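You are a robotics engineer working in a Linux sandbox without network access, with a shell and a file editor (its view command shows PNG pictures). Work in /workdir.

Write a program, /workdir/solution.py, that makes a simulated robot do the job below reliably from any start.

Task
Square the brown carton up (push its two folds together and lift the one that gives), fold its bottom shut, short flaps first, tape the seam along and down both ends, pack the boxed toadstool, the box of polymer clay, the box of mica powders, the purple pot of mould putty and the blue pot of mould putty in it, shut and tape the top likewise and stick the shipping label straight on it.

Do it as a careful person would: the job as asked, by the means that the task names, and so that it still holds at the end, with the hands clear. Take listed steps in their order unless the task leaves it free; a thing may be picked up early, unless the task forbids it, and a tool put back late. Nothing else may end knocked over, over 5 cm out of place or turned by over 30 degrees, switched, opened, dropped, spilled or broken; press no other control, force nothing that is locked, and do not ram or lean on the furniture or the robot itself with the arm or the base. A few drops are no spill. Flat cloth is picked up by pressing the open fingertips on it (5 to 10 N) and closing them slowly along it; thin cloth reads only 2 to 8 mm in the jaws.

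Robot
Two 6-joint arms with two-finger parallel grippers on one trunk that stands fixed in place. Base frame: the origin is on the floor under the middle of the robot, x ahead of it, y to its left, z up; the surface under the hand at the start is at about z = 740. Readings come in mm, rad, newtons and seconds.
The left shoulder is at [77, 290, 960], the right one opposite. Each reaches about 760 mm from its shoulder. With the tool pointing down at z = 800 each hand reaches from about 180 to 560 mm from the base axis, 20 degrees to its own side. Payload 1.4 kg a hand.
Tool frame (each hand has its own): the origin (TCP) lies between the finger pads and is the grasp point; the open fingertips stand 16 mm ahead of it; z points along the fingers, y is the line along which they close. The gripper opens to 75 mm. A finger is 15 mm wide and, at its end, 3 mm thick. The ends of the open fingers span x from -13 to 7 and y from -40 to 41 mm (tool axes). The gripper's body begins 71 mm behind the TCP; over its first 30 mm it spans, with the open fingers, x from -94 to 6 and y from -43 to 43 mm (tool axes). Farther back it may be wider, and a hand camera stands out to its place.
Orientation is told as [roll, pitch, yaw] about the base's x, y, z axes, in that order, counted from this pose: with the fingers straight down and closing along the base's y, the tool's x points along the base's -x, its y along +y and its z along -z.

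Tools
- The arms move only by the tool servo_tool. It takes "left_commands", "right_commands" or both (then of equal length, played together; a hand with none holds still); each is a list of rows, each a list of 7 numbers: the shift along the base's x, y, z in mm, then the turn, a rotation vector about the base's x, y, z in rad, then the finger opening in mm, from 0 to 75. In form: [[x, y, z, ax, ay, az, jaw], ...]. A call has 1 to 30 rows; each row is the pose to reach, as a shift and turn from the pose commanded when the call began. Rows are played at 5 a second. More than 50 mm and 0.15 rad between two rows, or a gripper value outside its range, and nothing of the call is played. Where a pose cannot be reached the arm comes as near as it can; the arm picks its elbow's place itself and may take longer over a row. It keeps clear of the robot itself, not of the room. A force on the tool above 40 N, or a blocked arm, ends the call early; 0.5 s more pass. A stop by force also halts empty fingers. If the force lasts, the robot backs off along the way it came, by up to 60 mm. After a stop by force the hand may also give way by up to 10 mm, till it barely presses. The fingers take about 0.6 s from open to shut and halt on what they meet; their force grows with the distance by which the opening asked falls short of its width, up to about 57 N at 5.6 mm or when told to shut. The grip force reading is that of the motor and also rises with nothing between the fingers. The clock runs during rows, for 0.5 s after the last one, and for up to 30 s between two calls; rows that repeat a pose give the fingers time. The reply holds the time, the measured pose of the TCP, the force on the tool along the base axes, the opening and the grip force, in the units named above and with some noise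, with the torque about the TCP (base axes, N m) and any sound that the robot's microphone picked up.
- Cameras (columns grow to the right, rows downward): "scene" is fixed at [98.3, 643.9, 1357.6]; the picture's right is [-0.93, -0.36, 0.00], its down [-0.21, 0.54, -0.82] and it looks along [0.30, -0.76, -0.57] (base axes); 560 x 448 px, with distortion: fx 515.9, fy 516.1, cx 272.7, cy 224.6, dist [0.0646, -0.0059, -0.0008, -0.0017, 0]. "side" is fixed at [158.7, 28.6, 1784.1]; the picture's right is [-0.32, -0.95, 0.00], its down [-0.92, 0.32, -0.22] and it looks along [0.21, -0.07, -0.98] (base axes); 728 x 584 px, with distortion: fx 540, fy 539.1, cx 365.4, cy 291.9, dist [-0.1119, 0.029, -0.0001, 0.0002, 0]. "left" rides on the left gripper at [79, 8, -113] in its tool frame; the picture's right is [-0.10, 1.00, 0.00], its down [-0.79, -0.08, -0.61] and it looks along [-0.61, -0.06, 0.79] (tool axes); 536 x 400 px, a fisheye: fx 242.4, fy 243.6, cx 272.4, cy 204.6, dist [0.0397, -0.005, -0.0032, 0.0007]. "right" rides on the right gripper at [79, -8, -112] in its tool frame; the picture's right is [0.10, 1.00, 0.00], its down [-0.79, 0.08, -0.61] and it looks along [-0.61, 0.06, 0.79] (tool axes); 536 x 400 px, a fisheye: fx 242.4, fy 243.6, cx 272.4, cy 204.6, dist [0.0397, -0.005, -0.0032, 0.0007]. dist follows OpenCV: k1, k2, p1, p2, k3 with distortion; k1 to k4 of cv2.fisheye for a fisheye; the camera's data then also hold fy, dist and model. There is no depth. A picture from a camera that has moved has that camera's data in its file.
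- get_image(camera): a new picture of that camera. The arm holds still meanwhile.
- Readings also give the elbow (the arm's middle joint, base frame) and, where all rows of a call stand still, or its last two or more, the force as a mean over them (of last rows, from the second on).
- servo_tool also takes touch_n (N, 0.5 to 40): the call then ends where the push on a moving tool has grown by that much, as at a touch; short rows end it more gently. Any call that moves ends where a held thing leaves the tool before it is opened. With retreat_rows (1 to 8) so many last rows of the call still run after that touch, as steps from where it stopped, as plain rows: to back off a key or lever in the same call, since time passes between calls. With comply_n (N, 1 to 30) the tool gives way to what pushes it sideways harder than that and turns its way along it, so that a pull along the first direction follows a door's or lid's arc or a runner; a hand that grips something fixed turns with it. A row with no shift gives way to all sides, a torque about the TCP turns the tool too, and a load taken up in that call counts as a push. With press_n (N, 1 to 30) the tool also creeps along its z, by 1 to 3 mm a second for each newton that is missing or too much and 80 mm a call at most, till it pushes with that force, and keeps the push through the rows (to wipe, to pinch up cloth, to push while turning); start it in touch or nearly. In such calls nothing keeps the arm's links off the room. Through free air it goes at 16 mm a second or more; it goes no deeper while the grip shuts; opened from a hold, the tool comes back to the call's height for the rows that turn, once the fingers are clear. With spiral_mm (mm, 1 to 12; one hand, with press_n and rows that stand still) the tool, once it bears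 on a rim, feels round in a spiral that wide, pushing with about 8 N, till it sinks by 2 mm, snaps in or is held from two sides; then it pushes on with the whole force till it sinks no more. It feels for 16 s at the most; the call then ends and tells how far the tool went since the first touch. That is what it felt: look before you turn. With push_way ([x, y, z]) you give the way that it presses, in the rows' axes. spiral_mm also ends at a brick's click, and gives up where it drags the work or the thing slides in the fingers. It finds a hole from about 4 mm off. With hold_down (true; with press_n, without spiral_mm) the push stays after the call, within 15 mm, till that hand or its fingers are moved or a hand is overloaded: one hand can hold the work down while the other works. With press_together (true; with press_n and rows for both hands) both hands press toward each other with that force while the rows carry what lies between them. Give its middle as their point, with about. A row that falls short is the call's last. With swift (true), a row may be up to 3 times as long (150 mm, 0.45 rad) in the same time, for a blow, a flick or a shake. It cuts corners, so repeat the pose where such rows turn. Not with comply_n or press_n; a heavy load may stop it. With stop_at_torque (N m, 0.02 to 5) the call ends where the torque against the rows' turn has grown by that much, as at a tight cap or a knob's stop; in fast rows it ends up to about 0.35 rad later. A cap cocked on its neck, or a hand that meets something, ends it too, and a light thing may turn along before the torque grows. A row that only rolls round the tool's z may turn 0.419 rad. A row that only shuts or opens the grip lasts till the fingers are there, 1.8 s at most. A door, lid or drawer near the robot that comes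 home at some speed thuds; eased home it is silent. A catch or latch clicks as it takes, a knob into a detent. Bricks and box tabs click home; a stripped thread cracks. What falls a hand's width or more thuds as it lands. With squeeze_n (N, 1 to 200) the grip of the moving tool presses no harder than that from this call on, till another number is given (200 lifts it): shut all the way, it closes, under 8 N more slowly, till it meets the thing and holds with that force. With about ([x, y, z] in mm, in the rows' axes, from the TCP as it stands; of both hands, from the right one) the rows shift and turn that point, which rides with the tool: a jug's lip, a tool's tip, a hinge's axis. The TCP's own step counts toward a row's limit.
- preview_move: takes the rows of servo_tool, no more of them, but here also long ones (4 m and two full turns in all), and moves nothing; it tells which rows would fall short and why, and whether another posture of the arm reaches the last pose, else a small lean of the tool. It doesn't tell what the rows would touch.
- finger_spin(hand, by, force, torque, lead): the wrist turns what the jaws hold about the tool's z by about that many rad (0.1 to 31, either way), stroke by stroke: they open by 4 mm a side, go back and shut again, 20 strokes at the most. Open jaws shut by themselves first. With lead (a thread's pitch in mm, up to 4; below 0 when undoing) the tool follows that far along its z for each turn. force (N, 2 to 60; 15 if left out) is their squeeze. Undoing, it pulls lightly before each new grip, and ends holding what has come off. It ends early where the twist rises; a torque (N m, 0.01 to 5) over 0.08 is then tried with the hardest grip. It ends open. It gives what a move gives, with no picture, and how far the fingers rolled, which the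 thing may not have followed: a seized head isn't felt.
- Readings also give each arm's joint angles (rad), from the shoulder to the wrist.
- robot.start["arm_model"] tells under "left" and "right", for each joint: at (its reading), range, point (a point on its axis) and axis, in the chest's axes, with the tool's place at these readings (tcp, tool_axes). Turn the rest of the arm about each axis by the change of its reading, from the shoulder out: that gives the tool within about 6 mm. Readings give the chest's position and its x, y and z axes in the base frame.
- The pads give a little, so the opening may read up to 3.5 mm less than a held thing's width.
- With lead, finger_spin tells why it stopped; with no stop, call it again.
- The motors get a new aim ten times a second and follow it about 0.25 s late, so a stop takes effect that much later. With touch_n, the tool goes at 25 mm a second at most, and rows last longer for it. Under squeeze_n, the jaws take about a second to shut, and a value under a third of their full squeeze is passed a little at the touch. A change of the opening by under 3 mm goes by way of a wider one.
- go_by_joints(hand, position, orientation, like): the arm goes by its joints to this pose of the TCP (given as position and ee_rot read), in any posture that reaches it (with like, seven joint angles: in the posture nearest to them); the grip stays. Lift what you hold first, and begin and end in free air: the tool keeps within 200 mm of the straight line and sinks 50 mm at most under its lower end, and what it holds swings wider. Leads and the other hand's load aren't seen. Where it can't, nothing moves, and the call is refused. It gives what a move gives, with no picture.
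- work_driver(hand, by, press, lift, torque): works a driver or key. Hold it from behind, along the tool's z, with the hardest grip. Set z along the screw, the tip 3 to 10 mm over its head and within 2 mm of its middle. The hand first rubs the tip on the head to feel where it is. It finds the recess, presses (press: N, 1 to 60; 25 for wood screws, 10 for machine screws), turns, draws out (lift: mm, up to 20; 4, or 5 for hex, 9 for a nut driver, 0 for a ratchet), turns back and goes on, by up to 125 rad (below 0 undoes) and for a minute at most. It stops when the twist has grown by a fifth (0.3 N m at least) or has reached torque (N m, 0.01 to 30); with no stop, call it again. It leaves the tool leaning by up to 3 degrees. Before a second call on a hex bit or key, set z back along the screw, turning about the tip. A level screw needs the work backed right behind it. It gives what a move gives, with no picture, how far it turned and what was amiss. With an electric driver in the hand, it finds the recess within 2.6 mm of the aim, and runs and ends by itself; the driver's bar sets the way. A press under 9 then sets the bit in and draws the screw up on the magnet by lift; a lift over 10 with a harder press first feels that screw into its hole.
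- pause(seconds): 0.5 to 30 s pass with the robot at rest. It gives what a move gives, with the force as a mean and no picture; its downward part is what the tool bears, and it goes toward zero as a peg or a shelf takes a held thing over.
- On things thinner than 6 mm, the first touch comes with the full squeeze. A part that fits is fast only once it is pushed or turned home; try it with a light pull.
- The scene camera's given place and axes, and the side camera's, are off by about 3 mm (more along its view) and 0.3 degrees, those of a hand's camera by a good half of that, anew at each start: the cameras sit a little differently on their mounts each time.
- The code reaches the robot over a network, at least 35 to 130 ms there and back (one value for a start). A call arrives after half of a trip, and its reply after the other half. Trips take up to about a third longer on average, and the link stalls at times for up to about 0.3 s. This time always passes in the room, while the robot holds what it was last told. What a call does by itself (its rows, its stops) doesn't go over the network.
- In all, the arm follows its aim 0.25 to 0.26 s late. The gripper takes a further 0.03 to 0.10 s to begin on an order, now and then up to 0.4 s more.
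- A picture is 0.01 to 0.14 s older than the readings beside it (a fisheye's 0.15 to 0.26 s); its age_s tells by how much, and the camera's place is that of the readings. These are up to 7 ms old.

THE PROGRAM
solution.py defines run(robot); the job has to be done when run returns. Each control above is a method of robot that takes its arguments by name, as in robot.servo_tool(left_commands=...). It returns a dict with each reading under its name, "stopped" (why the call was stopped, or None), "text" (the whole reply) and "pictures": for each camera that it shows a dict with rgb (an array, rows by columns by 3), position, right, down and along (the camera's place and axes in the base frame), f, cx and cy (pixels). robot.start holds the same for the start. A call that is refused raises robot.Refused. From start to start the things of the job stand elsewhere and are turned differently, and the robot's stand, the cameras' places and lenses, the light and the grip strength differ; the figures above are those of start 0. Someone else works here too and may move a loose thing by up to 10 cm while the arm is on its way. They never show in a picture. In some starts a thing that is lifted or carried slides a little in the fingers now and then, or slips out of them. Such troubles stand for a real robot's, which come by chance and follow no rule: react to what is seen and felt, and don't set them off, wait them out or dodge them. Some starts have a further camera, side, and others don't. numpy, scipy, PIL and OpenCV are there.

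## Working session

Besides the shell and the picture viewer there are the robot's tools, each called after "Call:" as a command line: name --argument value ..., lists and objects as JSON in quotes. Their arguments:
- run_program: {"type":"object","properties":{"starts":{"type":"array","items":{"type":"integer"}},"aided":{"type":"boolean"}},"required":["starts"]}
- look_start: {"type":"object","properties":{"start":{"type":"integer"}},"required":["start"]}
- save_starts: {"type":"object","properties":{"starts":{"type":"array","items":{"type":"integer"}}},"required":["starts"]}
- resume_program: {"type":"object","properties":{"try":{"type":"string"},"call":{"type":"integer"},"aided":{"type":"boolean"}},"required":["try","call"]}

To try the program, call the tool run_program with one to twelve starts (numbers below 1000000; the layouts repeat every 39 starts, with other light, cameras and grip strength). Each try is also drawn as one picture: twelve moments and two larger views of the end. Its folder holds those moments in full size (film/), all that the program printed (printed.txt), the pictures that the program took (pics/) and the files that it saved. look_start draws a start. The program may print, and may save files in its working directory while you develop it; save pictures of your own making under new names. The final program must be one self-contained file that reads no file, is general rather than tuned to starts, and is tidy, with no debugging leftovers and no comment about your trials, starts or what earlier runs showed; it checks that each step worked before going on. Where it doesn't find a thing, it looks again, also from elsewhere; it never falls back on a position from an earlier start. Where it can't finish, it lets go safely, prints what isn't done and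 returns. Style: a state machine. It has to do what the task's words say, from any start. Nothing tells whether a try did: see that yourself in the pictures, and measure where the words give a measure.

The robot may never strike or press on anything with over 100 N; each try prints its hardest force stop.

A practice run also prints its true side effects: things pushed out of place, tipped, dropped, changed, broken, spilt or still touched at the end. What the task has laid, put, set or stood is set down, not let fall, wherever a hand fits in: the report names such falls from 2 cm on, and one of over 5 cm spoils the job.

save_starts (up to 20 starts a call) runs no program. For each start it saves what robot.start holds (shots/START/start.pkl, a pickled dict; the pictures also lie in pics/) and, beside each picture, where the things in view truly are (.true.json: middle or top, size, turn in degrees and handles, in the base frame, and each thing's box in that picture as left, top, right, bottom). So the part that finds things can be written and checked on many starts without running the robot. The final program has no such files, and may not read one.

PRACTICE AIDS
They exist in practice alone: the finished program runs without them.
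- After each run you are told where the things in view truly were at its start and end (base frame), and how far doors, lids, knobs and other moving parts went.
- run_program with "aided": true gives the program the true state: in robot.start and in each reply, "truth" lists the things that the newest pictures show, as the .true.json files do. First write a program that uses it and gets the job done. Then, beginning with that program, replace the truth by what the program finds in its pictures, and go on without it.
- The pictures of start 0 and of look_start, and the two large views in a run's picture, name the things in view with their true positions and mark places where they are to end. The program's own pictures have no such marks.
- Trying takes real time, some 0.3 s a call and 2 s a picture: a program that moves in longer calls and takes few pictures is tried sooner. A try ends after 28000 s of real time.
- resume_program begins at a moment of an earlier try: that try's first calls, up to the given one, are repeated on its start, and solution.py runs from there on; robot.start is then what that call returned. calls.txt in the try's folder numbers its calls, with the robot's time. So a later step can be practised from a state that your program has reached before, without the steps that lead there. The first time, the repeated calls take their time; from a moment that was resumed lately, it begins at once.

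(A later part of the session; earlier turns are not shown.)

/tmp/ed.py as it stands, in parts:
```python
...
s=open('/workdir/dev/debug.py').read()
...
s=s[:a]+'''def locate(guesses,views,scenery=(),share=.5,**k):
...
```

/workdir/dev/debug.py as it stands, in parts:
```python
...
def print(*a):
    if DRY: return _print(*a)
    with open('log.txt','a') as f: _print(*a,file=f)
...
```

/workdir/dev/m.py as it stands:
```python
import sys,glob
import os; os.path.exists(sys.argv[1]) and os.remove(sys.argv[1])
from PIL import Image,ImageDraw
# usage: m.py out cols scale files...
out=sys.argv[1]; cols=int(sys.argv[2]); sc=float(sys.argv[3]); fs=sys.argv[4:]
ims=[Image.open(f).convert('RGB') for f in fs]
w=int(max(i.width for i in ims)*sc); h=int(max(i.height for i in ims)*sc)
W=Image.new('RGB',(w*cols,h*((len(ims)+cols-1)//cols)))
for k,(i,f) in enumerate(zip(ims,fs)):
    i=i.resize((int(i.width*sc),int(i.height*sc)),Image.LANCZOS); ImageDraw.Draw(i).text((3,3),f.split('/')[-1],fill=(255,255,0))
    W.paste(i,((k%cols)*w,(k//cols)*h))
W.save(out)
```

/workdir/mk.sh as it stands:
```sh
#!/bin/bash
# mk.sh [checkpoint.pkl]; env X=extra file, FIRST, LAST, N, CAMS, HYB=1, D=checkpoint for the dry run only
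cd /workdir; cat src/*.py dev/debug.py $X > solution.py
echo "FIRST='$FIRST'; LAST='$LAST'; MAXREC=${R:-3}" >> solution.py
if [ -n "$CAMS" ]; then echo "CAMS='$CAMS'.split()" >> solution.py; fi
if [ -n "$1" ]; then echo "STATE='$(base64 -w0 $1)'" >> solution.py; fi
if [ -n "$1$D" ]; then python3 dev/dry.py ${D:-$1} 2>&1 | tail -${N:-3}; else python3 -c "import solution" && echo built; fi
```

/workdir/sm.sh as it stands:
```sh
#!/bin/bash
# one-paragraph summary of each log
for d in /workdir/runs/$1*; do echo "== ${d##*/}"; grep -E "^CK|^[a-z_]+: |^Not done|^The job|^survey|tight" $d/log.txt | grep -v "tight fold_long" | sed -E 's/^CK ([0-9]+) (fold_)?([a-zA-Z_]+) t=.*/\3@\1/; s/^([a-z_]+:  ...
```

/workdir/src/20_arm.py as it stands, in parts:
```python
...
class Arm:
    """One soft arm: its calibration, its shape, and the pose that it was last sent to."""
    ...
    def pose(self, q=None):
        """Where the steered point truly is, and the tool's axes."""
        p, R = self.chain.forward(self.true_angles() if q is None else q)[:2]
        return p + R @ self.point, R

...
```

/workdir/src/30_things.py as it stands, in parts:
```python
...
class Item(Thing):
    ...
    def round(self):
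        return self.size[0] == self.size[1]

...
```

```bash
cd /workdir; ./sm.sh 069
```

```text
== 069_start0
survey (306,-188,94) (-4,-1,-1,0) 0.64 (1,2,0,0) (2,1,0,0) (-1,1,1,0) (-1,1,0,0) (-1,1,0,0) (-1,0,1,0) (-2,0,1,0) park_gun@77 square@104 square@141 [[square: a pose is out of reach]] recover@157 [[recover: the purple pot of mould putty is not to be seen]] recover@222 [[recover: the purple pot of mould putty is not to be seen]] recover@273 [[recover: the purple pot of mould putty is not to be seen]] recover@324 [[recover: the purple pot of mould putty is not to be seen]] recover@375 Not done: shutting and taping the bott 

== 069_start1
survey (506,-37,90) (1,3,0,0) 0.81 (0,0,0,0) (-1,0,0,0) (1,0,0,0) (1,0,0,0) (1,0,-1,0) (1,0,0,0) (1,1,0,0) park_gun@79 square@104 [[square: stopped in row 10 (right hand): the force on the tool passed its limit at 40 N (the readings are from after the stop); the commanded pose is now the measured one]] recover@116 square@169 stand_up@198 short@219 short@241 short@261 long@281 [[fold_long_flaps: stopped in row 15 (left hand): the arm was blocked (hand on something outside); the commanded pose is now the measured one]] recover@303 place_carton@350 long@369 [[fold_long_flaps: the left hand has no hold of the flap]] recover@374 long@414 [[fold_long_flaps: the left hand has no hold of the flap]] recover@420 long@461 [[fold_long_flaps: the left hand has no hold of the flap]] recover@467 Not done: shutting and taping the bott 

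== 069_start2
survey (467,-167,98) (4,4,0,0) 0.75 (-1,-3,0,0) (-2,0,0,0) (3,-1,0,0) (2,-1,0,0) (4,-1,1,0) (3,0,0,0) (3,1,0,0) park_gun@76 square@100 stand_up@128 short@149 short@170 long@192 [[fold_long_flaps: stopped in row 15 (left hand): the arm was blocked (hand on something outside); the commanded pose is now the measured one]] recover@213 place_carton@248 long@268 [[fold_long_flaps: the left hand has no hold of the flap]] recover@273 long@313 [[fold_long_flaps: the left hand has no hold of the flap]] recover@318 [[recover: a pose is out of reach]] recover@327 long@365 [[fold_long_flaps: stopped in row 15 (left hand): the arm was blocked (hand on something outside); the commanded pose is now the measured one]] recover@380 Not done: shutting and taping the bott 

== 069_start4
survey (388,-134,82) (0,0,0,0) 0.73 (-1,0,0,0) (-2,1,0,0) (2,0,0,0) (2,0,0,0) (1,0,0,0) (1,1,0,0) (1,1,0,0) park_gun@77 square@101 stand_up@130 short@150 short@169 long@192 tape@221 turn_over@282 [[turn_over: a pose is out of reach]] recover@287 [[recover: the left hand cannot reach [ 225. 259. 1439.]]] recover@289 [[recover: the left hand cannot reach [ 225. 259. 1439.]]] recover@291 [[recover: the left hand cannot reach [ 225. 259. 1439.]]] recover@293 [[recover: the left hand cannot reach [ 225. 259. 1439.]]] recover@295 Not done: packing the box of polymer c 

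== 069_start5
survey (459,-108,101) (0,1,-1,0) 0.59 (2,1,1,0) (2,1,0,0) (-2,0,1,0) (-1,-1,0,0) (-1,0,0,0) (-1,1,1,0) (-2,-2,1,0) park_gun@77 square@101 [[square: stopped in row 10 (right hand): the force on the tool passed its limit at 40 N (the readings are from after the stop); the commanded pose is now the measured one]] recover@111 square@134 stand_up@163 short@184 short@203 long@229 tape@257 turn_over@318 stand_up@345 flare@366 pack@393 pack@425 pack@457 pack@485 pack@518 [[pack: the carton has moved]] recover@534 [[recover: stopped in row 25 (right hand): the held thing left the tool; the commanded pose is now the measured one]] recover@544 pack@596 pack@631 pack@654 [[pack: stopped in row 8 (right hand): the held thing left the tool; the commanded pose is now the measured one]] recover@665 pack@699 short@732 short@751 short@771 long@790 tape@815 place_carton@890 tape@908 place_carton@991 tape@1009 [[tape: the tape gun has moved]] recover@1066 Not done: shutting and taping the top, 

== 069_start6
survey (359,-271,100) (-7,-3,0,0) 0.68 (-2,-1,-1,0) (-1,1,0,0) (2,0,1,0) (1,0,0,0) (2,-1,-1,0) (1,0,0,0) (2,0,0,0) park_gun@73 square@99 stand_up@129 short@152 short@174 long@199 tape@230 turn_over@285 flare@306 flare@333 pack@357 pack@388 pack@420 [[pack: something is in the way of the box of mica powders]] recover@440 [[recover: something is in the way of the box of mica powders]] recover@453 [[recover: something is in the way of the box of mica powders]] recover@466 pack@501 pack@535 pack@566 short@601 short@621 long@640 tape@665 take_label@725 lay_label@743 smooth_label@772 return_gun@803 finish@820 None@821 The job is done. 

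== 069_start7
survey (353,-90,89) (-2,-1,0,0) 0.57 (0,0,0,0) (-1,0,0,0) (0,0,0,0) (1,0,0,0) (0,0,0,0) (0,1,0,0) (0,1,0,0) park_gun@75 square@99 square@126 stand_up@152 short@173 short@192 long@216 [[fold_long_flaps: stopped in row 15 (left hand): the arm was blocked (hand on something outside); the commanded pose is now the measured one]] recover@239 [[recover: the purple pot of mould putty is not to be seen]] recover@292 place_carton@362 long@383 [[fold_long_flaps: the left hand has no hold of the flap]] recover@388 long@438 [[fold_long_flaps: the left hand has no hold of the flap]] recover@447 long@514 [[fold_long_flaps: the left hand has no hold of the flap]] recover@521 Not done: shutting and taping the bott 

== 069_start8
survey (425,-108,110) (-1,4,0,0) 0.64 (-1,-2,0,0) (-1,0,0,0) (0,-1,0,0) (1,0,0,0) (1,-1,-1,0) (0,-1,0,0) (1,0,0,0) park_gun@77 square@102 stand_up@130 short@150 short@169 long@195 tape@221 turn_over@282 stand_up@311 flare@334 pack@361 pack@396 pack@429 pack@465 pack@498 pack@524 short@559 short@580 long@603 tape@628 take_label@686 lay_label@704 smooth_label@732 return_gun@763 finish@780 None@782 The job is done. 
```

```bash
cd /workdir && cat > lg.sh <<'E'
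#!/bin/bash
# lg.sh run_start fromCK toCK
sed -n "/^CK $2 /,/^CK $3 /p" /workdir/runs/$1/log.txt | sed -E 's/(bb|fb|lb|rb)=90 //g; s/ err \([-0-9,]*\)/&/; s/the commanded pose is now the measured one//' | cut -c1-${W:-230}
E
chmod +x lg.sh; ./lg.sh 069_start0 104 222; ./lg.sh 069_start1 104 116;  ./lg.sh 069_start5 101 111; ./lg.sh 069_start7 99 152; cd runs/069_start0; python3 ../../dev/m.py /tmp/m.png 5 0.6 $(ls s0*_{push,up,over,trouble}_scene.png | sort | head -10)
```

```text
CK 104 square t=165
4 confirm carton (306,-188,94) guess (0,0,0,0) err (0,0,0,0) 206/248/0% 
5 push  (301,-101,742|95,0) l(-2,1,2)w4 r(-3,7,-1)w8 MOVED putty2 8
6 up lw=50 (301,-102,742|94,0) l(-3,2,1)w4 r(-2,-1,0)w9 
7 up lt=4 lw=90 (301,-104,743|94,1) l(-2,2,1)w4 r(0,-5,1)w9 
8 over lw=38 (340,69,742|98,0) l(-2,0,-4)w5 r(-1,-1,-6)w9 
9 find carton r0(347,8,97)c38[0,0,0,0] guess (27,-175,-3,42,0,0,0,0) err NONE 59/344/42% thud
10 find carton r0(347,8,97)c38[0,0,0,0] guess (27,-175,-3,42,0,0,0,0) err (-1,4,0,-1,0,0,-4,0) 59/344/42% 72/263/7% 198/277/0% 199/277/0% 65/199/3% 
11 find carton r0(347,8,97)c38[0,0,0,0] guess (-1,4,0,-1,0,0,-4,0) err (-1,5,0,0,0,0,-4,0) 208/279/0% 
CK 141 square t=227
12 confirm carton r0(347,8,97)c38[0,0,0,0] guess (-1,5,0,0,0,0,-4,0) err (0,4,0,0,0,0,-4,0) 177/268/0% 
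square: a pose is out of reach
TROUBLE [('square', 1481), ('move', 461), ('play', 506)] left hand ou out of reachapproached as far as the arm can: row 5 (row 5: the arm would meet the robot's body; short by 6.0 mm and 0.017 rad)
13 trouble lw=38  l(0,0,0)w2 r(0,0,0)w12 
CK 157 recover t=247
14 find carton r0(347,8,97)c38[0,0,0,0] guess (-1,5,0,0,0,0,-4,0) err (-1,4,0,0,0,0,-2,0) 174/248/0% 
15 recover gun (390,-546,10) guess (0,0,0,0) err - 123/129/0% 
16 recover clay (559,44,-9) guess (-1,1,1,0) err (-2,1,1,0) 111/133/8% 
17 recover toadstool (403,209,5) guess (38,-177,-35,0) err NONE 0/0/0% 
18 find toadstool (403,209,5) guess (38,-177,-35,0) err NONE 0/10/3% 
19 find toadstool (403,209,5) guess (38,-177,-35,0) err (-2,-1,1,0) 0/10/3% 84/104/0% 64/101/0% 24/75/0% 
20 find toadstool (403,209,5) guess (-2,-1,1,0) err (-1,-1,0,0) 80/115/0% 
21 recover powders (473,168,106) guess (-2,0,-1,0) err (-2,0,0,0) 57/74/0% 
22 recover purple (254,188,0) guess (129,-26,1,0) err NONE 0/75/0% 
23 find purple (254,188,0) guess (129,-26,1,0) err NONE 0/74/1% 
24 find purple (254,188,0) guess (129,-26,1,0) err NONE 0/74/1% 0/108/0% 0/49/0% 
25 find purple (254,188,0) guess (129,-26,1,0) err NONE 0/74/2% 
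26 find purple (254,188,0) guess (129,-26,1,0) err NONE 0/74/2% 0/43/0% 0/57/2% 
27 find purple (254,188,0) guess (129,-26,1,0) err NONE 0/53/0% 
28 find purple (254,188,0) guess (129,-26,1,0) err NONE 0/53/0% 0/25/0% 0/48/0% 
29 find purple (254,188,0) guess (129,-26,1,0) err NONE 0/70/3% 
30 find purple (254,188,0) guess (129,-26,1,0) err NONE 0/70/3% 0/61/0% 0/59/2% 
recover: the purple pot of mould putty is not to be seen
TROUBLE [('recover', 1245), ('find', 1409)] 
31 trouble lw=38 (340,69,742|98,0) l(-1,-1,2)w74 r(-1,-2,1)w74 
CK 222 recover t=322
CK 104 square t=167
4 confirm carton (506,-37,90) guess (0,-1,0,0) err (0,-1,0,0) 298/333/0% 
square: stopped in row 10 (right hand): the force on the tool passed its limit at 40 N (the readings are from after the stop); 
TROUBLE [('square', 1481), ('move', 461), ('play', 506)] stopped in r the force on the tool passed its limit at 40 N (the readings are from after the stop); 
5 trouble  (506,39,742|90,0) l(0,0,0)w0 r(0,0,0)w10 
CK 116 recover t=184
CK 101 square t=162
4 confirm carton (459,-108,101) guess (0,0,0,0) err (0,0,0,0) 285/320/0% 
square: stopped in row 10 (right hand): the force on the tool passed its limit at 40 N (the readings are from after the stop); 
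TROUBLE [('square', 1481), ('move', 461), ('play', 506)] stopped in r the force on the tool passed its limit at 40 N (the readings are from after the stop); 
5 trouble  (444,-36,742|102,0) l(0,0,0)w0 r(0,0,0)w9 
CK 111 recover t=173
CK 99 square t=149
4 confirm carton (353,-90,89) guess (0,0,0,0) err (0,0,0,0) 266/309/0% 
5 push  (355,-9,742|90,0) l(-5,-4,2)w4 r(-2,1,1)w9 
6 up lw=51 (355,-9,742|90,0) l(-4,-2,2)w4 r(1,2,2)w9 
7 up lt=6 lw=90 (356,-11,743|89,0) l(-2,-2,2)w4 r(1,-2,2)w9 MOVED powders 3
8 over lw=35 (358,10,742|89,0) l(-2,-1,0)w4 r(-3,-2,-7)w9 
9 find carton r0(355,-53,89)c35[0,0,0,0] guess (-2,-20,1,45,0,0,0,0) err NONE 95/322/10% 
10 find carton r0(355,-53,89)c35[0,0,0,0] guess (-2,-20,1,45,0,0,0,0) err (0,4,0,1,0,0,0,0) 96/321/10% 71/297/10% 248/309/0% 248/309/0% 96/322/10% 
CK 126 square t=192
11 confirm carton r0(355,-53,89)c35[0,0,0,0] guess (0,4,0,1,0,0,0,0) err (0,3,0,1,0,0,0,0) 208/288/0% 
12 push lw=35 (359,18,742|89,0) l(-5,3,2)w3 r(-1,-2,-1)w12 MOVED powders 6
13 up lw=51 (359,22,742|88,0) l(-5,3,2)w2 r(-1,7,4)w12 MOVED powders 4
14 up lw=90 (359,20,743|88,1) l(-5,2,3)w2 r(1,3,3)w13 
15 over lw=135 (359,-28,742|89,0) l(-1,-2,-1)w3 r(-2,2,4)w13 
16 find carton r0(357,-45,89)c77[1,0,0,0] guess (-1,-1,0,3,-1,0,0,0) err (0,2,0,-1,-1,0,0,0) 251/343/0% 
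CK 152 stand_up t=235
```

View /tmp/m.png

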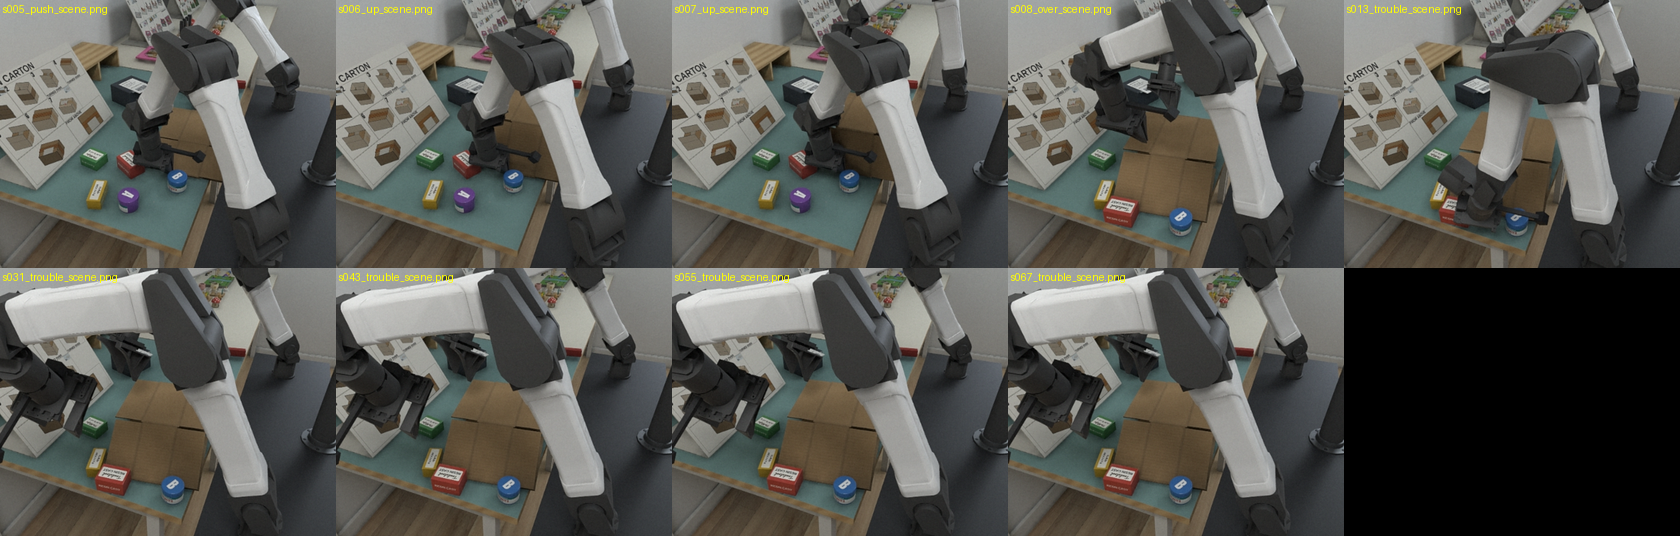

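```bash
cd /workdir && sed -n '1481p' runs/069_start1/solution.py; ./lg.sh 069_start1 219 374 | grep -v "recover [a-z]* (" | grep -v "confirm carton"; ./lg.sh 069_start2 192 213; ./lg.sh 069_start7 216 239; ./lg.sh 069_start8 195 221; cd runs; python3 ../dev/m.py /tmp/m.png 4 0.75 $(for s in 1 2 7; do ls 069_start$s/s0*_{pressed,far,near,trouble}_scene.png | sort | grep -v s005 | head -4; done)
```

```text
        move({left: [(c + stop - 2 * Z, None, None, -6 * Z), pushing(-6 * Z - 4 * t)],
CK 219 fold_short_flap t=332
31 bent bb=-7 lb=153 lw=88 (430,-136,866|140,90) l(-2,-2,2)w0 r(7,-10,-4)w2 
32 find carton r90(477,-72,141)c88[82,-1,-7,0] guess (-4,7,-2,2,-6,-1,-1,0) err (0,-1,-1,1,0,1,-1,0) 213/258/0% 
CK 241 fold_short_flap t=376
34 bent bb=-7 lb=82 lw=93 rb=50 (424,-135,866|140,90) l(-3,-1,-2)w2 r(36,-19,31)w0 
35 find carton r90(475,-78,140)c87[82,26,-7,0] guess (2,5,0,3,0,50,-1,0) err (-1,2,0,1,0,-2,1,0) 226/268/0% 
CK 261 fold_short_flap t=416
37 bent bb=-7 lb=82 lw=87 rb=144 (422,-137,866|141,90) l(-1,0,-2)w2 r(2,-7,-5)w0 
38 find carton r90(474,-77,141)c87[82,77,-7,0] guess (-2,3,-1,3,0,-1,1,0) err (0,1,-2,1,0,-1,1,-2) 229/281/0% 
CK 281 fold_long_flaps t=457
40 pressed bb=-7 lb=105 lw=87 rb=104 (422,-137,866|141,90) l(-1,0,-2)w75 r(-4,0,-3)w75 
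  tight fold_long_flaps 1611 left 0.27
41 far bb=60 lb=87 lw=88 rb=89 (421,-137,867|140,90) l(-1,-1,2)w2 r(-1,1,-4)w75 
42 near bb=60 lw=89 (420,-140,866|140,90) l(-2,-3,2)w2 r(-2,-7,1)w0 
fold_long_flaps: stopped in row 15 (left hand): the arm was blocked (hand on something outside); 
TROUBLE [('fold_long_flaps', 1645), ('move', 461), ('play', 506)] stopped in rstopped in row 15 (left hand): the arm was blocked (hand on something outside); 
43 trouble bb=73 fb=73 lb=89 lw=89 rb=89 (421,-138,866|140,90) l(0,0,0)w45 r(0,0,0)w0 
CK 303 recover t=510
44 find carton r90(452,-91,149)c89[88,88,50,43] guess (22,14,-10,0,2,2,-16,47) err (-1,-1,0,0,6,8,0,1) 184/236/0% 
47 find clay (553,225,-31) guess (1,0,0,0) err NONE 120/155/10% 
48 find clay (553,225,-31) guess (1,0,0,0) err (1,0,-1,0) 113/144/9% 121/155/10% 47/144/13% 52/147/24% 
53 find blue (417,338,0) guess (1,1,0,0) err NONE 75/117/6% 
54 find blue (417,338,0) guess (1,1,0,0) err (0,1,0,0) 75/117/6% 75/117/6% 42/104/8% 
55 find carton r90(452,-91,149)c89[88,88,50,43] guess (-1,-1,0,0,6,8,0,1) err (-1,-1,0,0,0,10,0,1) 191/241/0% 
CK 350 place_carton t=582
57 find carton r90(473,-63,139)c89[88,88,50,43] guess (7,-7,0,0,0,10,0,1) err (0,-1,-1,2,-2,4,0,1) 208/268/0% 
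CK 369 fold_long_flaps t=627
58 pressed bb=50 fb=43 lb=88 lw=89 rb=88 (420,-122,866|139,90) l(-11,9,-20)w75 r(2,0,1)w75 
fold_long_flaps: the left hand has no hold of the flap
TROUBLE [('fold_long_flaps', 1615), ('check_grip', 1172)] 
59 trouble bb=50 fb=43 lb=88 lw=89 rb=88 (428,-130,866|138,90) l(-10,9,-20)w0 r(2,0,2)w75 
CK 374 recover t=641
CK 192 fold_long_flaps t=326
20 confirm carton r90(480,-87,138)c87[82,75,-8,-2] guess (2,-1,-1,2,-2,1,0,0) err (1,-3,-1,0,-2,-1,-2,0) 126/172/0% 
21 pressed bb=-8 lb=102 lw=87 rb=103 (423,-146,866|138,90) l(-1,0,0)w75 r(-2,-1,-2)w75 
  tight fold_long_flaps 1611 left 0.28
22 far bb=60 lb=86 lw=88 rb=89 (423,-145,867|137,90) l(0,0,1)w2 r(0,1,-1)w75 
23 near bb=60 lw=88 (424,-147,866|137,90) l(-1,-2,2)w3 r(0,-7,1)w0 
fold_long_flaps: stopped in row 15 (left hand): the arm was blocked (hand on something outside); 
TROUBLE [('fold_long_flaps', 1645), ('move', 461), ('play', 506)] stopped in rstopped in row 15 (left hand): the arm was blocked (hand on something outside); 
24 trouble bb=73 fb=73 lb=89 lw=88 rb=89 (425,-146,866|137,90) l(0,0,0)w45 r(0,0,0)w0 
CK 213 recover t=378
CK 216 fold_long_flaps t=360
28 confirm carton r90(405,-126,132)c87[84,74,-8,-2] guess (0,0,0,2,-2,0,0,0) err (1,-2,0,0,2,0,0,0) 134/202/1% 
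29 pressed bb=-8 lb=104 lw=87 rb=104 (348,-175,866|132,90) l(0,0,-1)w75 r(-1,-1,-3)w74 
  tight fold_long_flaps 1611 left 0.19
30 far bb=60 lb=87 lw=88 rb=89 (348,-174,867|132,90) l(0,-1,1)w3 r(1,-1,-2)w74 
31 near bb=60 lw=89 (346,-176,866|131,90) l(-2,-4,2)w3 r(3,-2,0)w0 
fold_long_flaps: stopped in row 15 (left hand): the arm was blocked (hand on something outside); 
TROUBLE [('fold_long_flaps', 1645), ('move', 461), ('play', 506)] stopped in rstopped in row 15 (left hand): the arm was blocked (hand on something outside); 
32 trouble bb=72 fb=73 lb=89 lw=89 rb=89 (346,-177,866|131,90) l(0,0,0)w45 r(0,0,0)w0 
CK 239 recover t=414
CK 195 fold_long_flaps t=327
20 confirm carton r90(429,-105,136)c87[87,74,-8,-2] guess (1,-1,-1,2,-1,-2,0,0) err (0,-2,0,1,1,-2,0,2) 203/235/0% 
21 pressed bb=-8 lb=103 lw=87 rb=103 (375,-161,866|136,90) l(-1,0,1)w75 r(-3,-1,-3)w75 
  tight fold_long_flaps 1611 left 0.24
22 far bb=60 lb=87 lw=88 rb=89 (375,-160,867|135,90) l(-1,-1,1)w2 r(-1,1,-3)w75 
23 near bb=60 lw=88 (374,-163,866|135,90) l(-3,-3,1)w3 r(0,-4,1)w0 
24 confirm carton r90(428,-106,135)c88[90,90,90,90] guess (2,0,0,1,0,0,0,0) err (0,-1,0,2,4,4,-2,2) 159/185/0% 
CK 221 tape t=381
```

View /tmp/m.png

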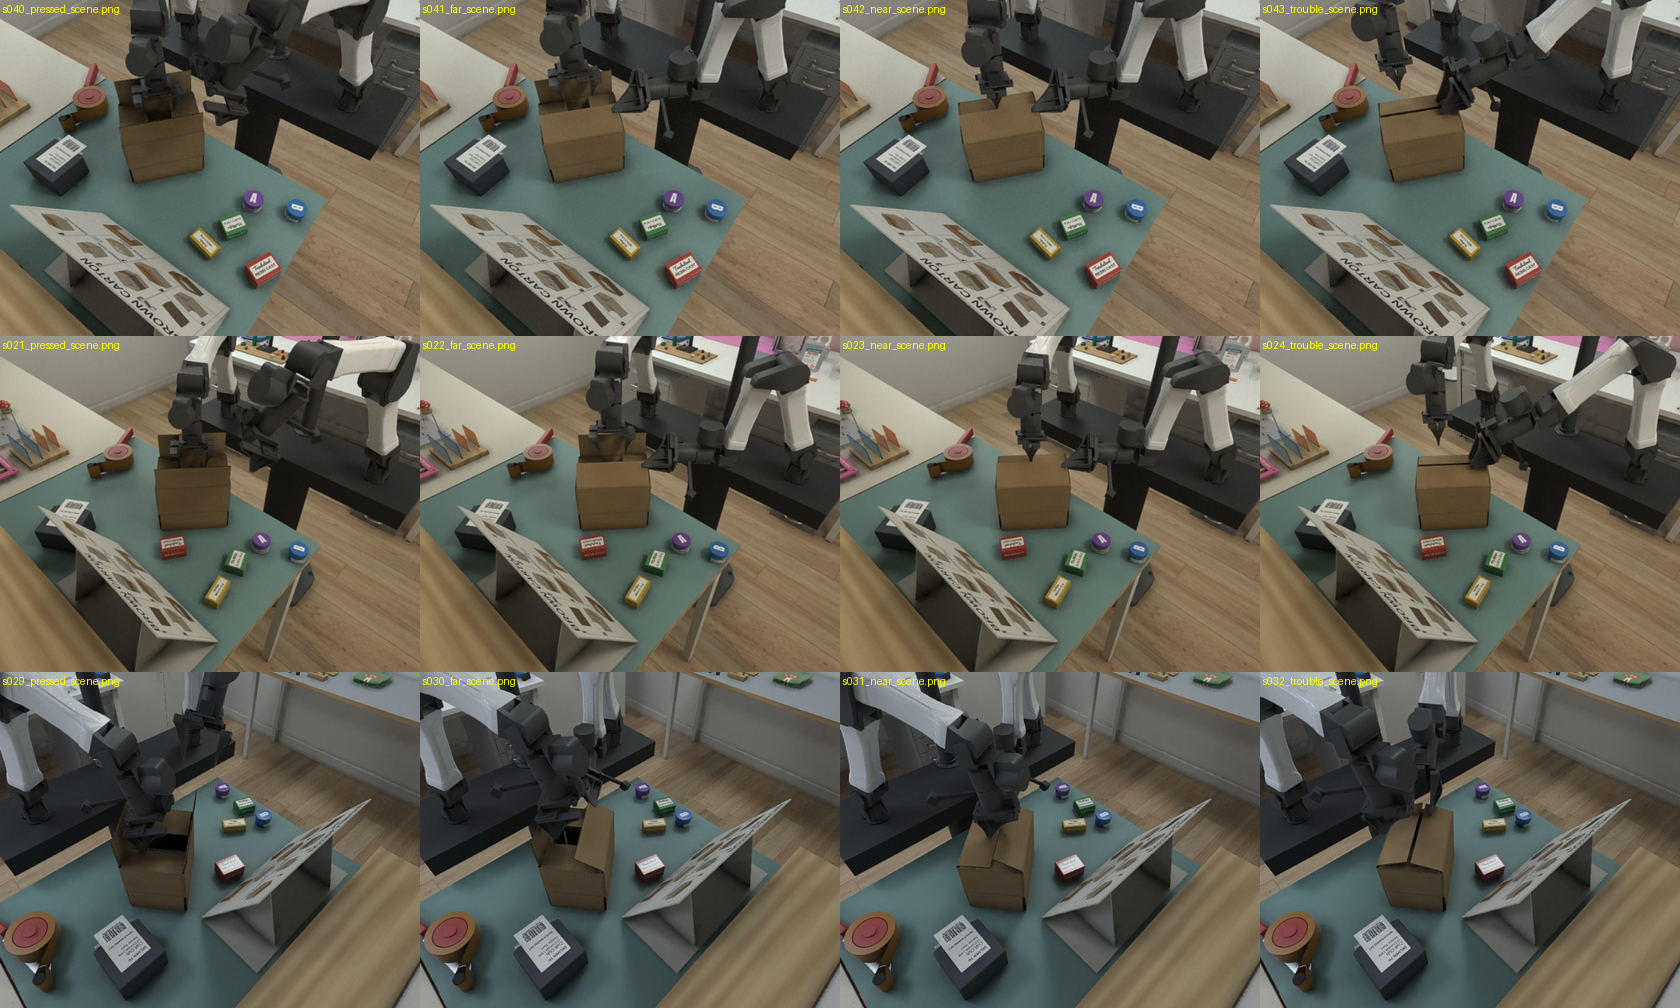

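```bash
cd /workdir && W=330 ./lg.sh 069_start4 282 289; ./lg.sh 069_start5 518 732 | grep -v -E "recover (gun|clay|blue|purple)"; ./lg.sh 069_start5 732 1066 | grep -v -E "confirm|in hand|see_load" | sed 's/bt=90 ft=90 lt=90 lw=88 rt=90//'; ./lg.sh 069_start6 285 501 | grep -v -E "confirm"
```

```text
CK 282 turn_over t=487
turn_over: a pose is out of reach
TROUBLE [('turn_over', 1825), ('convey', 1806), ('go', 1314), ('follow', 470), ('play', 506)] left hand ouapproached as far as the arm can: row 10 (row 10: the arm can't take that pose from this posture; short by 6.0 mm and 0.017 rad)
36 trouble lw=88 (361,-170,866|134,90) l(0,0,0)w0 r(0,0,2)w75 
CK 287 recover t=497
recover: the left hand cannot reach [ 225.  259. 1439.]
TROUBLE [('recover', 1239), ('let_go', 1219), ('move', 458)] 
37 trouble lw=88 (361,-170,866|134,90) l(0,0,0)w0 r(0,0,0)w75 
CK 289 recover t=498
CK 518 pack t=903
blue pot of mould putty right 0.73 [413.9 -24.4 790. ] [ 0.4  0.6 -0.7] [-0.2  0.7 -0.7]
82 confirm blue (275,197,-1) guess (-2,0,1,0) err (-2,-1,1,0) 37/44/0% 
83 confirm carton r270(438,-98,134)c88[-15,-8,-9,-7] guess (1,-1,0,-1,-1,0,-1,-1) err NONE 105/213/3% 
pack: the carton has moved
TROUBLE [('pack', 1923), ('lay', 1678), ('confirm', 1415)] 
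84 trouble bt=-7 ft=-9 lt=-15 lw=88 rt=-8 (490,-43,792|135,90) l(-2,0,-1)w75 r(0,-1,0)w52 
CK 534 recover t=934
recover: stopped in row 25 (right hand): the held thing left the tool; 
TROUBLE [('recover', 1239), ('let_go', 1226), ('lay', 1675), ('go', 1314), ('follow', 470), ('play', 506)] thud+stopped in rstopped in row 25 (right hand): the held thing left the tool; 
85 trouble bt=-7 ft=-9 lt=-15 lw=88 (490,-43,792|135,90) l(0,-2,-2)w75 r(0,0,0)w0 
CK 544 recover t=956
86 find carton r270(438,-98,134)c88[-15,-8,-9,-7] guess (1,-1,0,-1,-1,0,-1,-1) err NONE 294/445/0% 
87 find carton r270(438,-98,134)c88[-15,-8,-9,-7] guess (1,-1,0,-1,-1,0,-1,-1) err (0,-1,0,-1,-1,0,-1,1) 288/441/0% 296/445/0% 75/318/9% 
90 find purple (517,282,0) guess (-2,0,1,0) err NONE 80/128/2% 
91 find purple (517,282,0) guess (-2,0,1,0) err (-2,0,1,0) 80/128/2% 80/128/2% 44/97/12% 
93 find blue (473,174,-1) guess (-158,-25,1,0) err NONE 0/105/80% 
94 find blue (473,174,-1) guess (-158,-25,1,0) err (-3,0,1,0) 0/105/80% 77/117/3% 53/99/18% 
95 find blue (473,174,-1) guess (-3,0,1,0) err NONE 86/122/4% 
96 find blue (473,174,-1) guess (-3,0,1,0) err (-2,0,1,0) 86/122/4% 86/122/4% 66/114/17% 
97 find carton r270(438,-98,134)c88[-15,-8,-9,-7] guess (0,-1,0,-1,-1,0,-1,1) err (0,-1,0,-1,-1,0,-1,1) 295/440/0% 
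CK 596 pack t=1024
blue pot of mould putty right 0.73 [413.5 -24.7 790. ] [ 0.7  0.2 -0.7] [-0.2  0.7 -0.7]
98 confirm blue (473,174,-1) guess (-2,0,1,0) err (-2,0,0,0) 49/60/4% 
99 confirm carton r270(438,-98,134)c88[-15,-8,-9,-7] guess (0,-1,0,-1,-1,0,-1,1) err (1,-2,0,0,-3,0,-1,1) 128/214/0% 
100 put ft=-9 lt=-15 lw=88 (490,-43,792|135,90) l(0,-4,-3)w75 r(2,1,11)w52 
101 pack blue (418,-23,133) guess (-5,-1,1,1) err (0,-1,1,1) 43/65/0% MOVED putty2 4
102 find carton r270(438,-98,134)c88[-15,-8,-9,-7] guess (0,-1,0,-1,-1,0,-1,1) err (0,0,0,-1,-3,0,-1,1) 233/340/0% 
CK 631 pack t=1080
purple pot of mould putty left 0.90 [275.  40. 782.] [ 0.4  0.  -0.9] [ 0.2 -0.4 -0.9]
103 confirm purple (517,282,0) guess (-2,0,1,0) err (-1,0,1,0) 41/69/0% 
104 put bt=-7 lt=-15 lw=88 rt=-8 (490,-43,792|135,90) l(1,-2,-1)w52 r(2,1,6)w75 
105 pack purple (276,40,57) guess (-2,-1,1,0) err (1,-5,0,0) 17/31/0% 
106 find carton r270(438,-98,134)c88[-15,-8,-9,-7] guess (0,0,0,-1,-3,0,-1,1) err (0,-1,0,-1,-1,0,-1,1) 320/449/0% 
CK 654 pack t=1112
purple pot of mould putty right 0.83 [459.7 -70.7 790. ] [ 0.  0. -1.] [ 0.2  0.2 -1. ]
107 confirm purple (276,40,56) guess (1,-5,1,0) err (-2,-2,1,0) 26/41/0% 
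pack: stopped in row 8 (right hand): the held thing left the tool; 
TROUBLE [('pack', 1923), ('lay', 1675), ('go', 1314), ('follow', 470), ('play', 506)] thud+stopped in rstopped in row 8 (right hand): the held thing left the tool; 
108 trouble bt=-7 ft=-9 lt=-15 lw=88 (490,-43,792|135,90) l(2,-4,-2)w75 r(0,0,0)w0 MOVED putty 38
CK 665 recover t=1135
109 find carton r270(438,-98,134)c88[-15,-8,-9,-7] guess (0,-1,0,-1,-1,0,-1,1) err (0,-1,0,-1,-1,0,-1,1) 302/427/0% 
112 find purple (293,75,56) guess (35,13,1,0) err NONE 9/83/32% 
113 find purple (293,75,56) guess (35,13,1,0) err (0,-3,1,0) 9/82/32% 57/91/1% 38/74/8% 
114 find carton r270(438,-98,134)c88[-15,-8,-9,-7] guess (0,-1,0,-1,-1,0,-1,1) err (0,-1,0,-1,-1,0,-1,1) 315/443/0% 
CK 699 pack t=1170
purple pot of mould putty right 0.83 [459.7 -70.4 790. ] [ 0.  0. -1.] [ 0.2  0.2 -1. ]
115 confirm purple (293,75,56) guess (0,-3,1,0) err (-2,-2,1,0) 28/43/1% 
116 confirm carton r270(438,-98,134)c88[-15,-8,-9,-7] guess (0,-1,0,-1,-1,0,-1,1) err (1,-2,0,0,-3,0,-1,1) 119/192/1% 
117 put ft=-9 lw=88 (490,-43,792|135,90) l(1,-6,-3)w75 r(0,-2,-5)w52 
118 pack purple (462,-75,133) guess (-3,5,1,4) err (0,1,1,4) 51/69/0% MOVED toadstool 6+MOVED powders 3+MOVED putty 6
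119 find carton r270(438,-98,134)c88[-15,-8,-9,-7] guess (0,-1,0,-1,-1,0,-1,1) err (0,-1,0,-1,-1,0,-1,1) 334/442/0% 
CK 732 fold_short_flap t=1226
CK 732 fold_short_flap t=1226
121 bent lt=130 lw=88 rt=-8 (488,-45,792|137,90) l(7,-10,3)w0 r(-2,-4,-13)w2 MOVED toadstool 4+MOVED powders 6+MOVED putty 4+MOVED putty2 5
122 find carton r270(438,-102,136)c88[71,-8,-9,-7] guess (0,4,-2,2,5,0,-1,1) err (0,-1,0,0,1,2,-1,1) 306/400/0% MOVED clay 3
CK 751 fold_short_flap t=1259
124 bent bt=-6 ft=-9 lt=71 lw=88 rt=44 (488,-46,792|137,90) l(3,-4,-2)w3 r(39,-17,30)w0 
125 find carton r270(437,-101,136)c88[71,21,-9,-7] guess (3,-4,0,2,1,55,-1,1) err (0,-2,0,-1,-1,1,-1,1) 291/365/0% 
CK 771 fold_short_flap t=1297
127 bent bt=-6 lt=71 lw=88 rt=130 (486,-46,792|137,90) l(3,-4,-3)w3 r(-8,11,-1)w0 
128 find carton r270(436,-102,136)c88[71,73,-9,-6] guess (4,-3,0,2,-1,3,-1,0) err (0,-1,0,-2,-1,-3,-1,0) 294/383/0% 
CK 790 fold_long_flaps t=1332
130 pressed bt=-6 lt=109 lw=88 rt=109 (486,-46,792|137,90) l(3,-6,-3)w74 r(-1,-3,-11)w74 
  tight fold_long_flaps 1611 left 0.04
131 far bt=-6 ft=60 lt=89 lw=88 rt=87 (486,-46,792|137,90) l(5,-3,-1)w2 r(-4,-5,-14)w74 MOVED putty2 3
132 near bt=90 ft=61 lt=90 lw=88 rt=90 (486,-46,792|137,90) l(5,-3,-4)w2 r(-12,-11,-2)w0 MOVED putty 3
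CK 815 tape t=1385
136 roll-118,-6,-17  (486,-46,792|137,90) l(-4,-2,3)w44 r(-4,-6,-11)w22 ripsnapriprip
137 roll-117,-29,-15  (486,-46,792|137,90) l(-4,-2,3)w44 r(22,-61,-28)w22 rip
138 roll86,-12,10  (438,-7,792|108,90) l(-3,-1,-1)w0 r(-1,-16,-1)w22 snap
139 roll100,-9,11  (438,-7,792|108,90) l(-3,-1,-1)w0 r(-1,-12,1)w22 
140 roll103,-8,10  (438,-7,792|108,90) l(-3,-2,-1)w0 r(6,-17,19)w22 
141 roll106,-7,10  (438,-7,792|108,90) l(-4,-2,-1)w0 r(5,-15,18)w22 
142 roll118,3,10  (438,-7,792|108,90) l(-4,-2,-1)w0 r(3,1,19)w22 
143 roll129,12,11  (438,-7,792|108,90) l(-3,-2,-1)w0 r(1,16,19)w22 
144 roll33,-63,6  (438,-7,792|108,90) l(-4,-2,-2)w0 r(18,-104,69)w22 
145 put  (438,-7,792|108,90) l(3,-7,2)w0 r(-1,-2,-2)w22 
147 find carton r270(367,-31,107)c88[90,90,90,90] guess (69,-72,29,-1,0,0,0,0) err NONE 36/258/20% 
148 find carton r270(367,-31,107)c88[90,90,90,90] guess (69,-72,29,-1,0,0,0,0) err (-1,-1,1,2,-4,0,-4,-4) 25/256/24% 193/229/0% 82/171/7% 
149 find carton r270(367,-31,107)c88[90,90,90,90] guess (-1,-1,1,2,-4,0,-4,-4) err (-1,0,1,-1,-4,2,-4,-4) 193/231/0% 
CK 890 place_carton t=1519
151 find carton r270(433,-107,130)c88[90,90,90,90] guess (-3,7,2,-1,-4,2,-4,-4) err (1,-1,1,-2,-4,-4,-4,-4) 236/277/0% 
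CK 908 tape t=1558
154 roll-118,-7,-15  (489,-56,792|131,90) l(2,-7,3)w44 r(-5,-6,-10)w22 ripsnapriprip
155 roll-117,-31,-17  (489,-56,792|131,90) l(3,-6,3)w44 r(15,-64,-30)w22 
156 roll87,-10,11  (457,-29,792|110,90) l(-7,0,-4)w0 r(-2,-14,0)w22 snap+MOVED toadstool 33
157 roll98,-8,12  (457,-29,792|110,90) l(-7,0,-3)w0 r(0,-12,3)w22 
158 roll105,-5,12  (457,-29,792|110,90) l(-7,0,-3)w0 r(5,-14,20)w22 
159 roll108,-4,11  (457,-29,792|110,90) l(-7,0,-3)w0 r(4,-12,20)w22 
160 roll115,0,11  (457,-29,792|110,90) l(-8,0,-3)w0 r(3,-3,19)w22 
161 roll123,5,11  (457,-29,792|110,90) l(-8,-1,-3)w0 r(2,6,20)w22 
162 roll28,-59,8  (457,-30,792|110,90) l(-8,-1,-3)w0 r(15,-106,71)w22 
163 put  (457,-30,792|110,90) l(3,-6,0)w0 r(0,-2,-1)w22 
165 find carton r270(387,-57,109)c88[90,90,90,90] guess (48,-51,22,-2,0,0,0,0) err NONE 82/223/31% 
166 find carton r270(387,-57,109)c88[90,90,90,90] guess (48,-51,22,-2,0,0,0,0) err NONE 83/228/31% 81/205/31% 48/206/13% 
167 find carton r270(387,-57,109)c88[90,90,90,90] guess (48,-51,22,-2,0,0,0,0) err (1,0,0,-1,-4,-4,-6,-6) 189/225/0% 
168 find carton r270(387,-57,109)c88[90,90,90,90] guess (1,0,0,-1,-4,-4,-6,-6) err (2,-1,0,1,-2,-4,-4,-6) 212/244/0% 
CK 991 place_carton t=1697
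170 find carton r270(430,-109,128)c88[90,90,90,90] guess (0,9,4,1,-2,-4,-4,-6) err (0,0,1,-2,-4,-4,-6,-6) 228/276/0% 
CK 1009 tape t=1737
173 roll-118,-7,-16  (488,-60,792|129,90) l(3,-7,2)w45 r(-5,-6,-11)w22 ripripsnapriprip
174 roll-120,-30,-16  (488,-60,792|129,90) l(3,-7,3)w45 r(14,-66,-30)w22 rip
175 roll87,-9,12  (455,-34,792|109,90) l(-8,-2,1)w0 r(-2,-13,0)w22 snaprip+MOVED toadstool 5
176 roll99,-8,12  (455,-34,792|109,90) l(-7,-1,0)w0 r(-1,-12,3)w22 
177 roll105,-8,11  (455,-34,792|109,90) l(-7,-1,0)w0 r(3,-17,20)w22 
178 roll108,-5,11  (455,-34,792|109,90) l(-7,-1,0)w0 r(3,-13,20)w22 
179 roll112,-2,11  (455,-34,792|109,90) l(-8,-1,0)w0 r(2,-7,20)w22 
180 roll123,5,12  (455,-34,792|109,90) l(-8,-2,0)w0 r(2,6,20)w22 
181 roll29,-55,8  (455,-34,792|109,90) l(-7,-2,1)w0 r(13,-104,71)w22 
182 put  (455,-34,792|109,90) l(2,-7,2)w0 r(5,2,4)w22 snap
tape: the tape gun has moved
184 trouble  (455,-34,792|109,90) l(3,-7,3)w0 r(-2,2,-13)w64 
CK 1066 recover t=1846
CK 285 turn_over t=512
37 find carton r270(368,-196,123)c88[0,0,1,1] guess (12,6,0,2,0,0,-1,-1) err (-1,0,-1,-1,0,0,-1,1) 246/357/0% 
CK 306 flare_flaps t=561
40 find carton r270(357,-198,120)c88[-12,-11,-12,-1] guess (10,2,2,-1,-2,-3,-2,-13) err NONE 268/431/0% 
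41 find carton r270(357,-198,120)c88[-12,-11,-12,-1] guess (10,2,2,-1,-2,-3,-2,-13) err (1,0,0,-1,0,-1,0,-1) 269/431/0% 268/431/0% 71/331/8% 
CK 333 flare_flaps t=615
44 find carton r270(349,-202,118)c88[-13,-11,-12,-1] guess (9,5,2,-1,-1,-3,-2,-13) err NONE 274/424/0% 
45 find carton r270(349,-202,118)c88[-13,-11,-12,-1] guess (9,5,2,-1,-1,-3,-2,-13) err (0,2,0,-1,1,-1,0,-1) 274/424/0% 274/424/0% 74/336/8% 
CK 357 pack t=667
box of polymer clay left 0.62 [ 409.  -243.5  782. ] [-0.2 -0.7 -0.7] [ 0.5 -0.5 -0.7]
48 put ft=-12 lw=88 rt=-11 (422,-161,792|118,90) l(-1,1,1)w54 r(-2,2,-2)w75 
49 pack clay (411,-239,118) guess (-2,-4,0,1) err (6,0,-6,1) 15/21/5% MOVED clay 7
50 find carton r270(351,-199,117)c88[-13,-11,-12,-1] guess (-2,-1,1,-1,1,-1,0,-1) err (1,0,0,-1,1,-1,0,-1) 300/440/0% 
CK 388 pack t=718
boxed toadstool left 0.54 [ 351.7 -267.7  790. ] [ 0.6  0.  -0.8] [ 0.2 -0.7 -0.7]
53 put lw=88 rt=-11 (425,-159,792|117,90) l(1,-1,8)w45 r(-2,1,0)w75 
54 pack toadstool (349,-274,-59) guess (2,7,-3,1) err (-4,1,-1,1) 18/24/0% MOVED toadstool 9
55 find carton r270(351,-199,117)c88[-13,-11,-12,-1] guess (1,0,0,-1,1,-1,0,-1) err (1,0,0,-1,1,-1,0,-1) 309/423/0% 
CK 420 pack t=773
box of mica powders right 0.51 [ 308.2 -171.2  780. ] [ 0.2  0.5 -0.8] [-0.3  0.5 -0.8]
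pack: something is in the way of the box of mica powders
TROUBLE [('pack', 1923), ('lay', 1683)] 
58 trouble ft=-12 lt=-13 lw=88 rt=-11 (425,-159,792|117,90) l(-1,0,-1)w75 r(1,0,1)w34 
CK 440 recover t=819
recover: something is in the way of the box of mica powders
TROUBLE [('recover', 1239), ('let_go', 1226), ('lay', 1683)] 
59 trouble ft=-12 lt=-13 lw=88 (425,-159,792|117,90) l(-3,2,-1)w75 r(0,1,-1)w34 MOVED powders 40
CK 453 recover t=846
recover: something is in the way of the box of mica powders
TROUBLE [('recover', 1239), ('let_go', 1226), ('lay', 1683)] 
60 trouble ft=-12 lt=-13 lw=88 (425,-159,792|117,90) l(-1,0,0)w75 r(-1,1,-1)w34 
CK 466 recover t=868
61 put ft=-12 lt=-13 lw=88 (425,-159,792|117,90) l(-3,1,0)w75 r(0,3,20)w34 MOVED powders 7
62 find carton r270(351,-199,117)c88[-13,-11,-12,-1] guess (1,0,0,-1,1,-1,0,-1) err (1,0,0,-1,1,-1,0,-1) 329/423/0% MOVED powders 3
63 recover gun (491,-611,20) guess (0,-1,0,0) err - 129/144/0% 
64 recover purple (262,26,0) guess (1,0,0,0) err (1,0,0,0) 36/47/1% 
65 recover blue (263,124,0) guess (2,0,0,0) err (1,0,0,0) 33/48/0% 
66 recover powders (484,-5,69) guess (-2,1,-6,0) err (1,-2,-2,0) 39/65/0% 
67 find carton r270(351,-199,117)c88[-13,-11,-12,-1] guess (1,0,0,-1,1,-1,0,-1) err (1,0,0,-1,1,-1,0,-1) 306/425/0% 
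CK 501 pack t=914
```

```bash
cd /workdir/runs && python3 ../dev/m.py /tmp/m.png 3 1 069_start1/s034_bent_scene.png 069_start5/s124_bent_scene.png 069_start6/s053_put_left.png 069_start6/s058_trouble_scene.png 069_start6/s061_put_right.png 069_start5/s100_put_right.png; cd ..; grep -h -A3 "^boxed toadstool" runs/069_start[568]/log.txt runs/067_start3/log.txt | grep -E "put|^boxed" | cut -c1-150; cat > /tmp/x.py <<'E'
_route=Arm.route
def route(s,*a):
    r=_route(s,*a); print('route',s.side,[(s.pose(q)[0].round(),np.degrees(q).round()) for q in [s.aim]+r] if r else None); return r
Arm.route=route
E
X=/tmp/x.py LAST=flare_flaps N=12 ./mk.sh runs/069_start4/ck_282.pkl | sed 's/array//g' | cut -c1-330
```

```text
boxed toadstool left 0.41 [ 459.9 -160.7  790. ] [ 0.2 -0.6 -0.8] [ 0.3 -0.6 -0.7]
67 put bb=90 bt=-7 fb=90 lb=90 lw=88 rb=90 rt=-9 (492,-41,793|135,90) l(2,-2,7)w48 r(-1,1,0)w75 
boxed toadstool left 0.54 [ 351.7 -267.7  790. ] [ 0.6  0.  -0.8] [ 0.2 -0.7 -0.7]
53 put bb=90 fb=90 lb=90 lw=88 rb=90 rt=-11 (425,-159,792|117,90) l(1,-1,8)w45 r(-2,1,0)w75 
boxed toadstool left 0.28 [ 449.9 -171.5  790. ] [ 0.3  0.5 -0.8] [ 0.3 -0.5 -0.8]
55 put bb=90 bt=-6 fb=90 lb=90 lw=88 rb=90 rt=-9 (492,-55,792|131,90) l(1,-1,6)w47 r(-1,1,-2)w74 
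boxed toadstool left 0.60 [ 451.4 -157.9  790. ] [ 0.7 -0.1 -0.7] [ 0.3 -0.7 -0.7]
55 put bb=90 bt=-6 fb=90 lb=90 lw=88 rb=90 rt=-12 (497,-44,792|130,90) l(2,-2,6)w49 r(0,0,0)w75 
== runs/069_start4/ck_282.pkl
route left [(([ 355.,  -51., 1102.]), ([ 59.,  27.,  47.,  74., 110., -34.])), (([ 189.,  264., 1441.]), ([ 66., -24.,  27.,  79., 133.,  20.])), (([230., 159., 945.]), ([ 52., -24., 131.,  52., 103., -19.])), (([299., -45., 825.]), ([ 55.,  17., 145., -35.,  81., -55.]))]
route right [(([ 418., -244., 1123.]), ([  3.,  -0.,  75.,  73.,  66., -68.])), (([ 467., -238., 1029.]), ([ -1.,  17.,  75.,  69.,  57., -65.])), (([ 422., -445.,  934.]), ([-22.,  24.,  82.,  63.,  85., -15.])), (([ 487., -239.,  825.]), ([ -8.,  51.,  74.,  61.,  39., -58.]))]
route right [(([ 533., -200.,  828.]), ([ -3.,  56.,  64.,  56.,  39., -45.])), (([ 482., -310., 1007.]), ([ -6.,  28.,  61.,  80.,  66., -65.])), (([ 472., -225.,  989.]), ([  1.,  15.,  88.,  55.,  57., -61.])), (([ 418., -244., 1043.]), ([  3.,  -6., 100.,  54.,  66., -68.]))]
route left [(([345.,  13., 828.]), ([ 39.,  14., 146., -30.,  66., -68.])), (([328.,  58., 914.]), ([ 33., -12., 146.,  -1.,  62., -72.])), (([ 439.,  -30., 1037.]), ([ 39.,  47.,  22.,  82.,  85., -12.])), (([ 374.,   16., 1060.]), ([ 40.,  23.,  56.,  75.,  85., -11.]))]
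CK 293 flare_flaps t=46
Not done: packing the box of polymer clay, packing the boxed toadstool, packing the box of mica powders, packing the purple pot of mould putty, packing the blue pot of mould putty, shutting and taping the top, sticking the label on, putting the tape gun back
time 46 cpu 4
```

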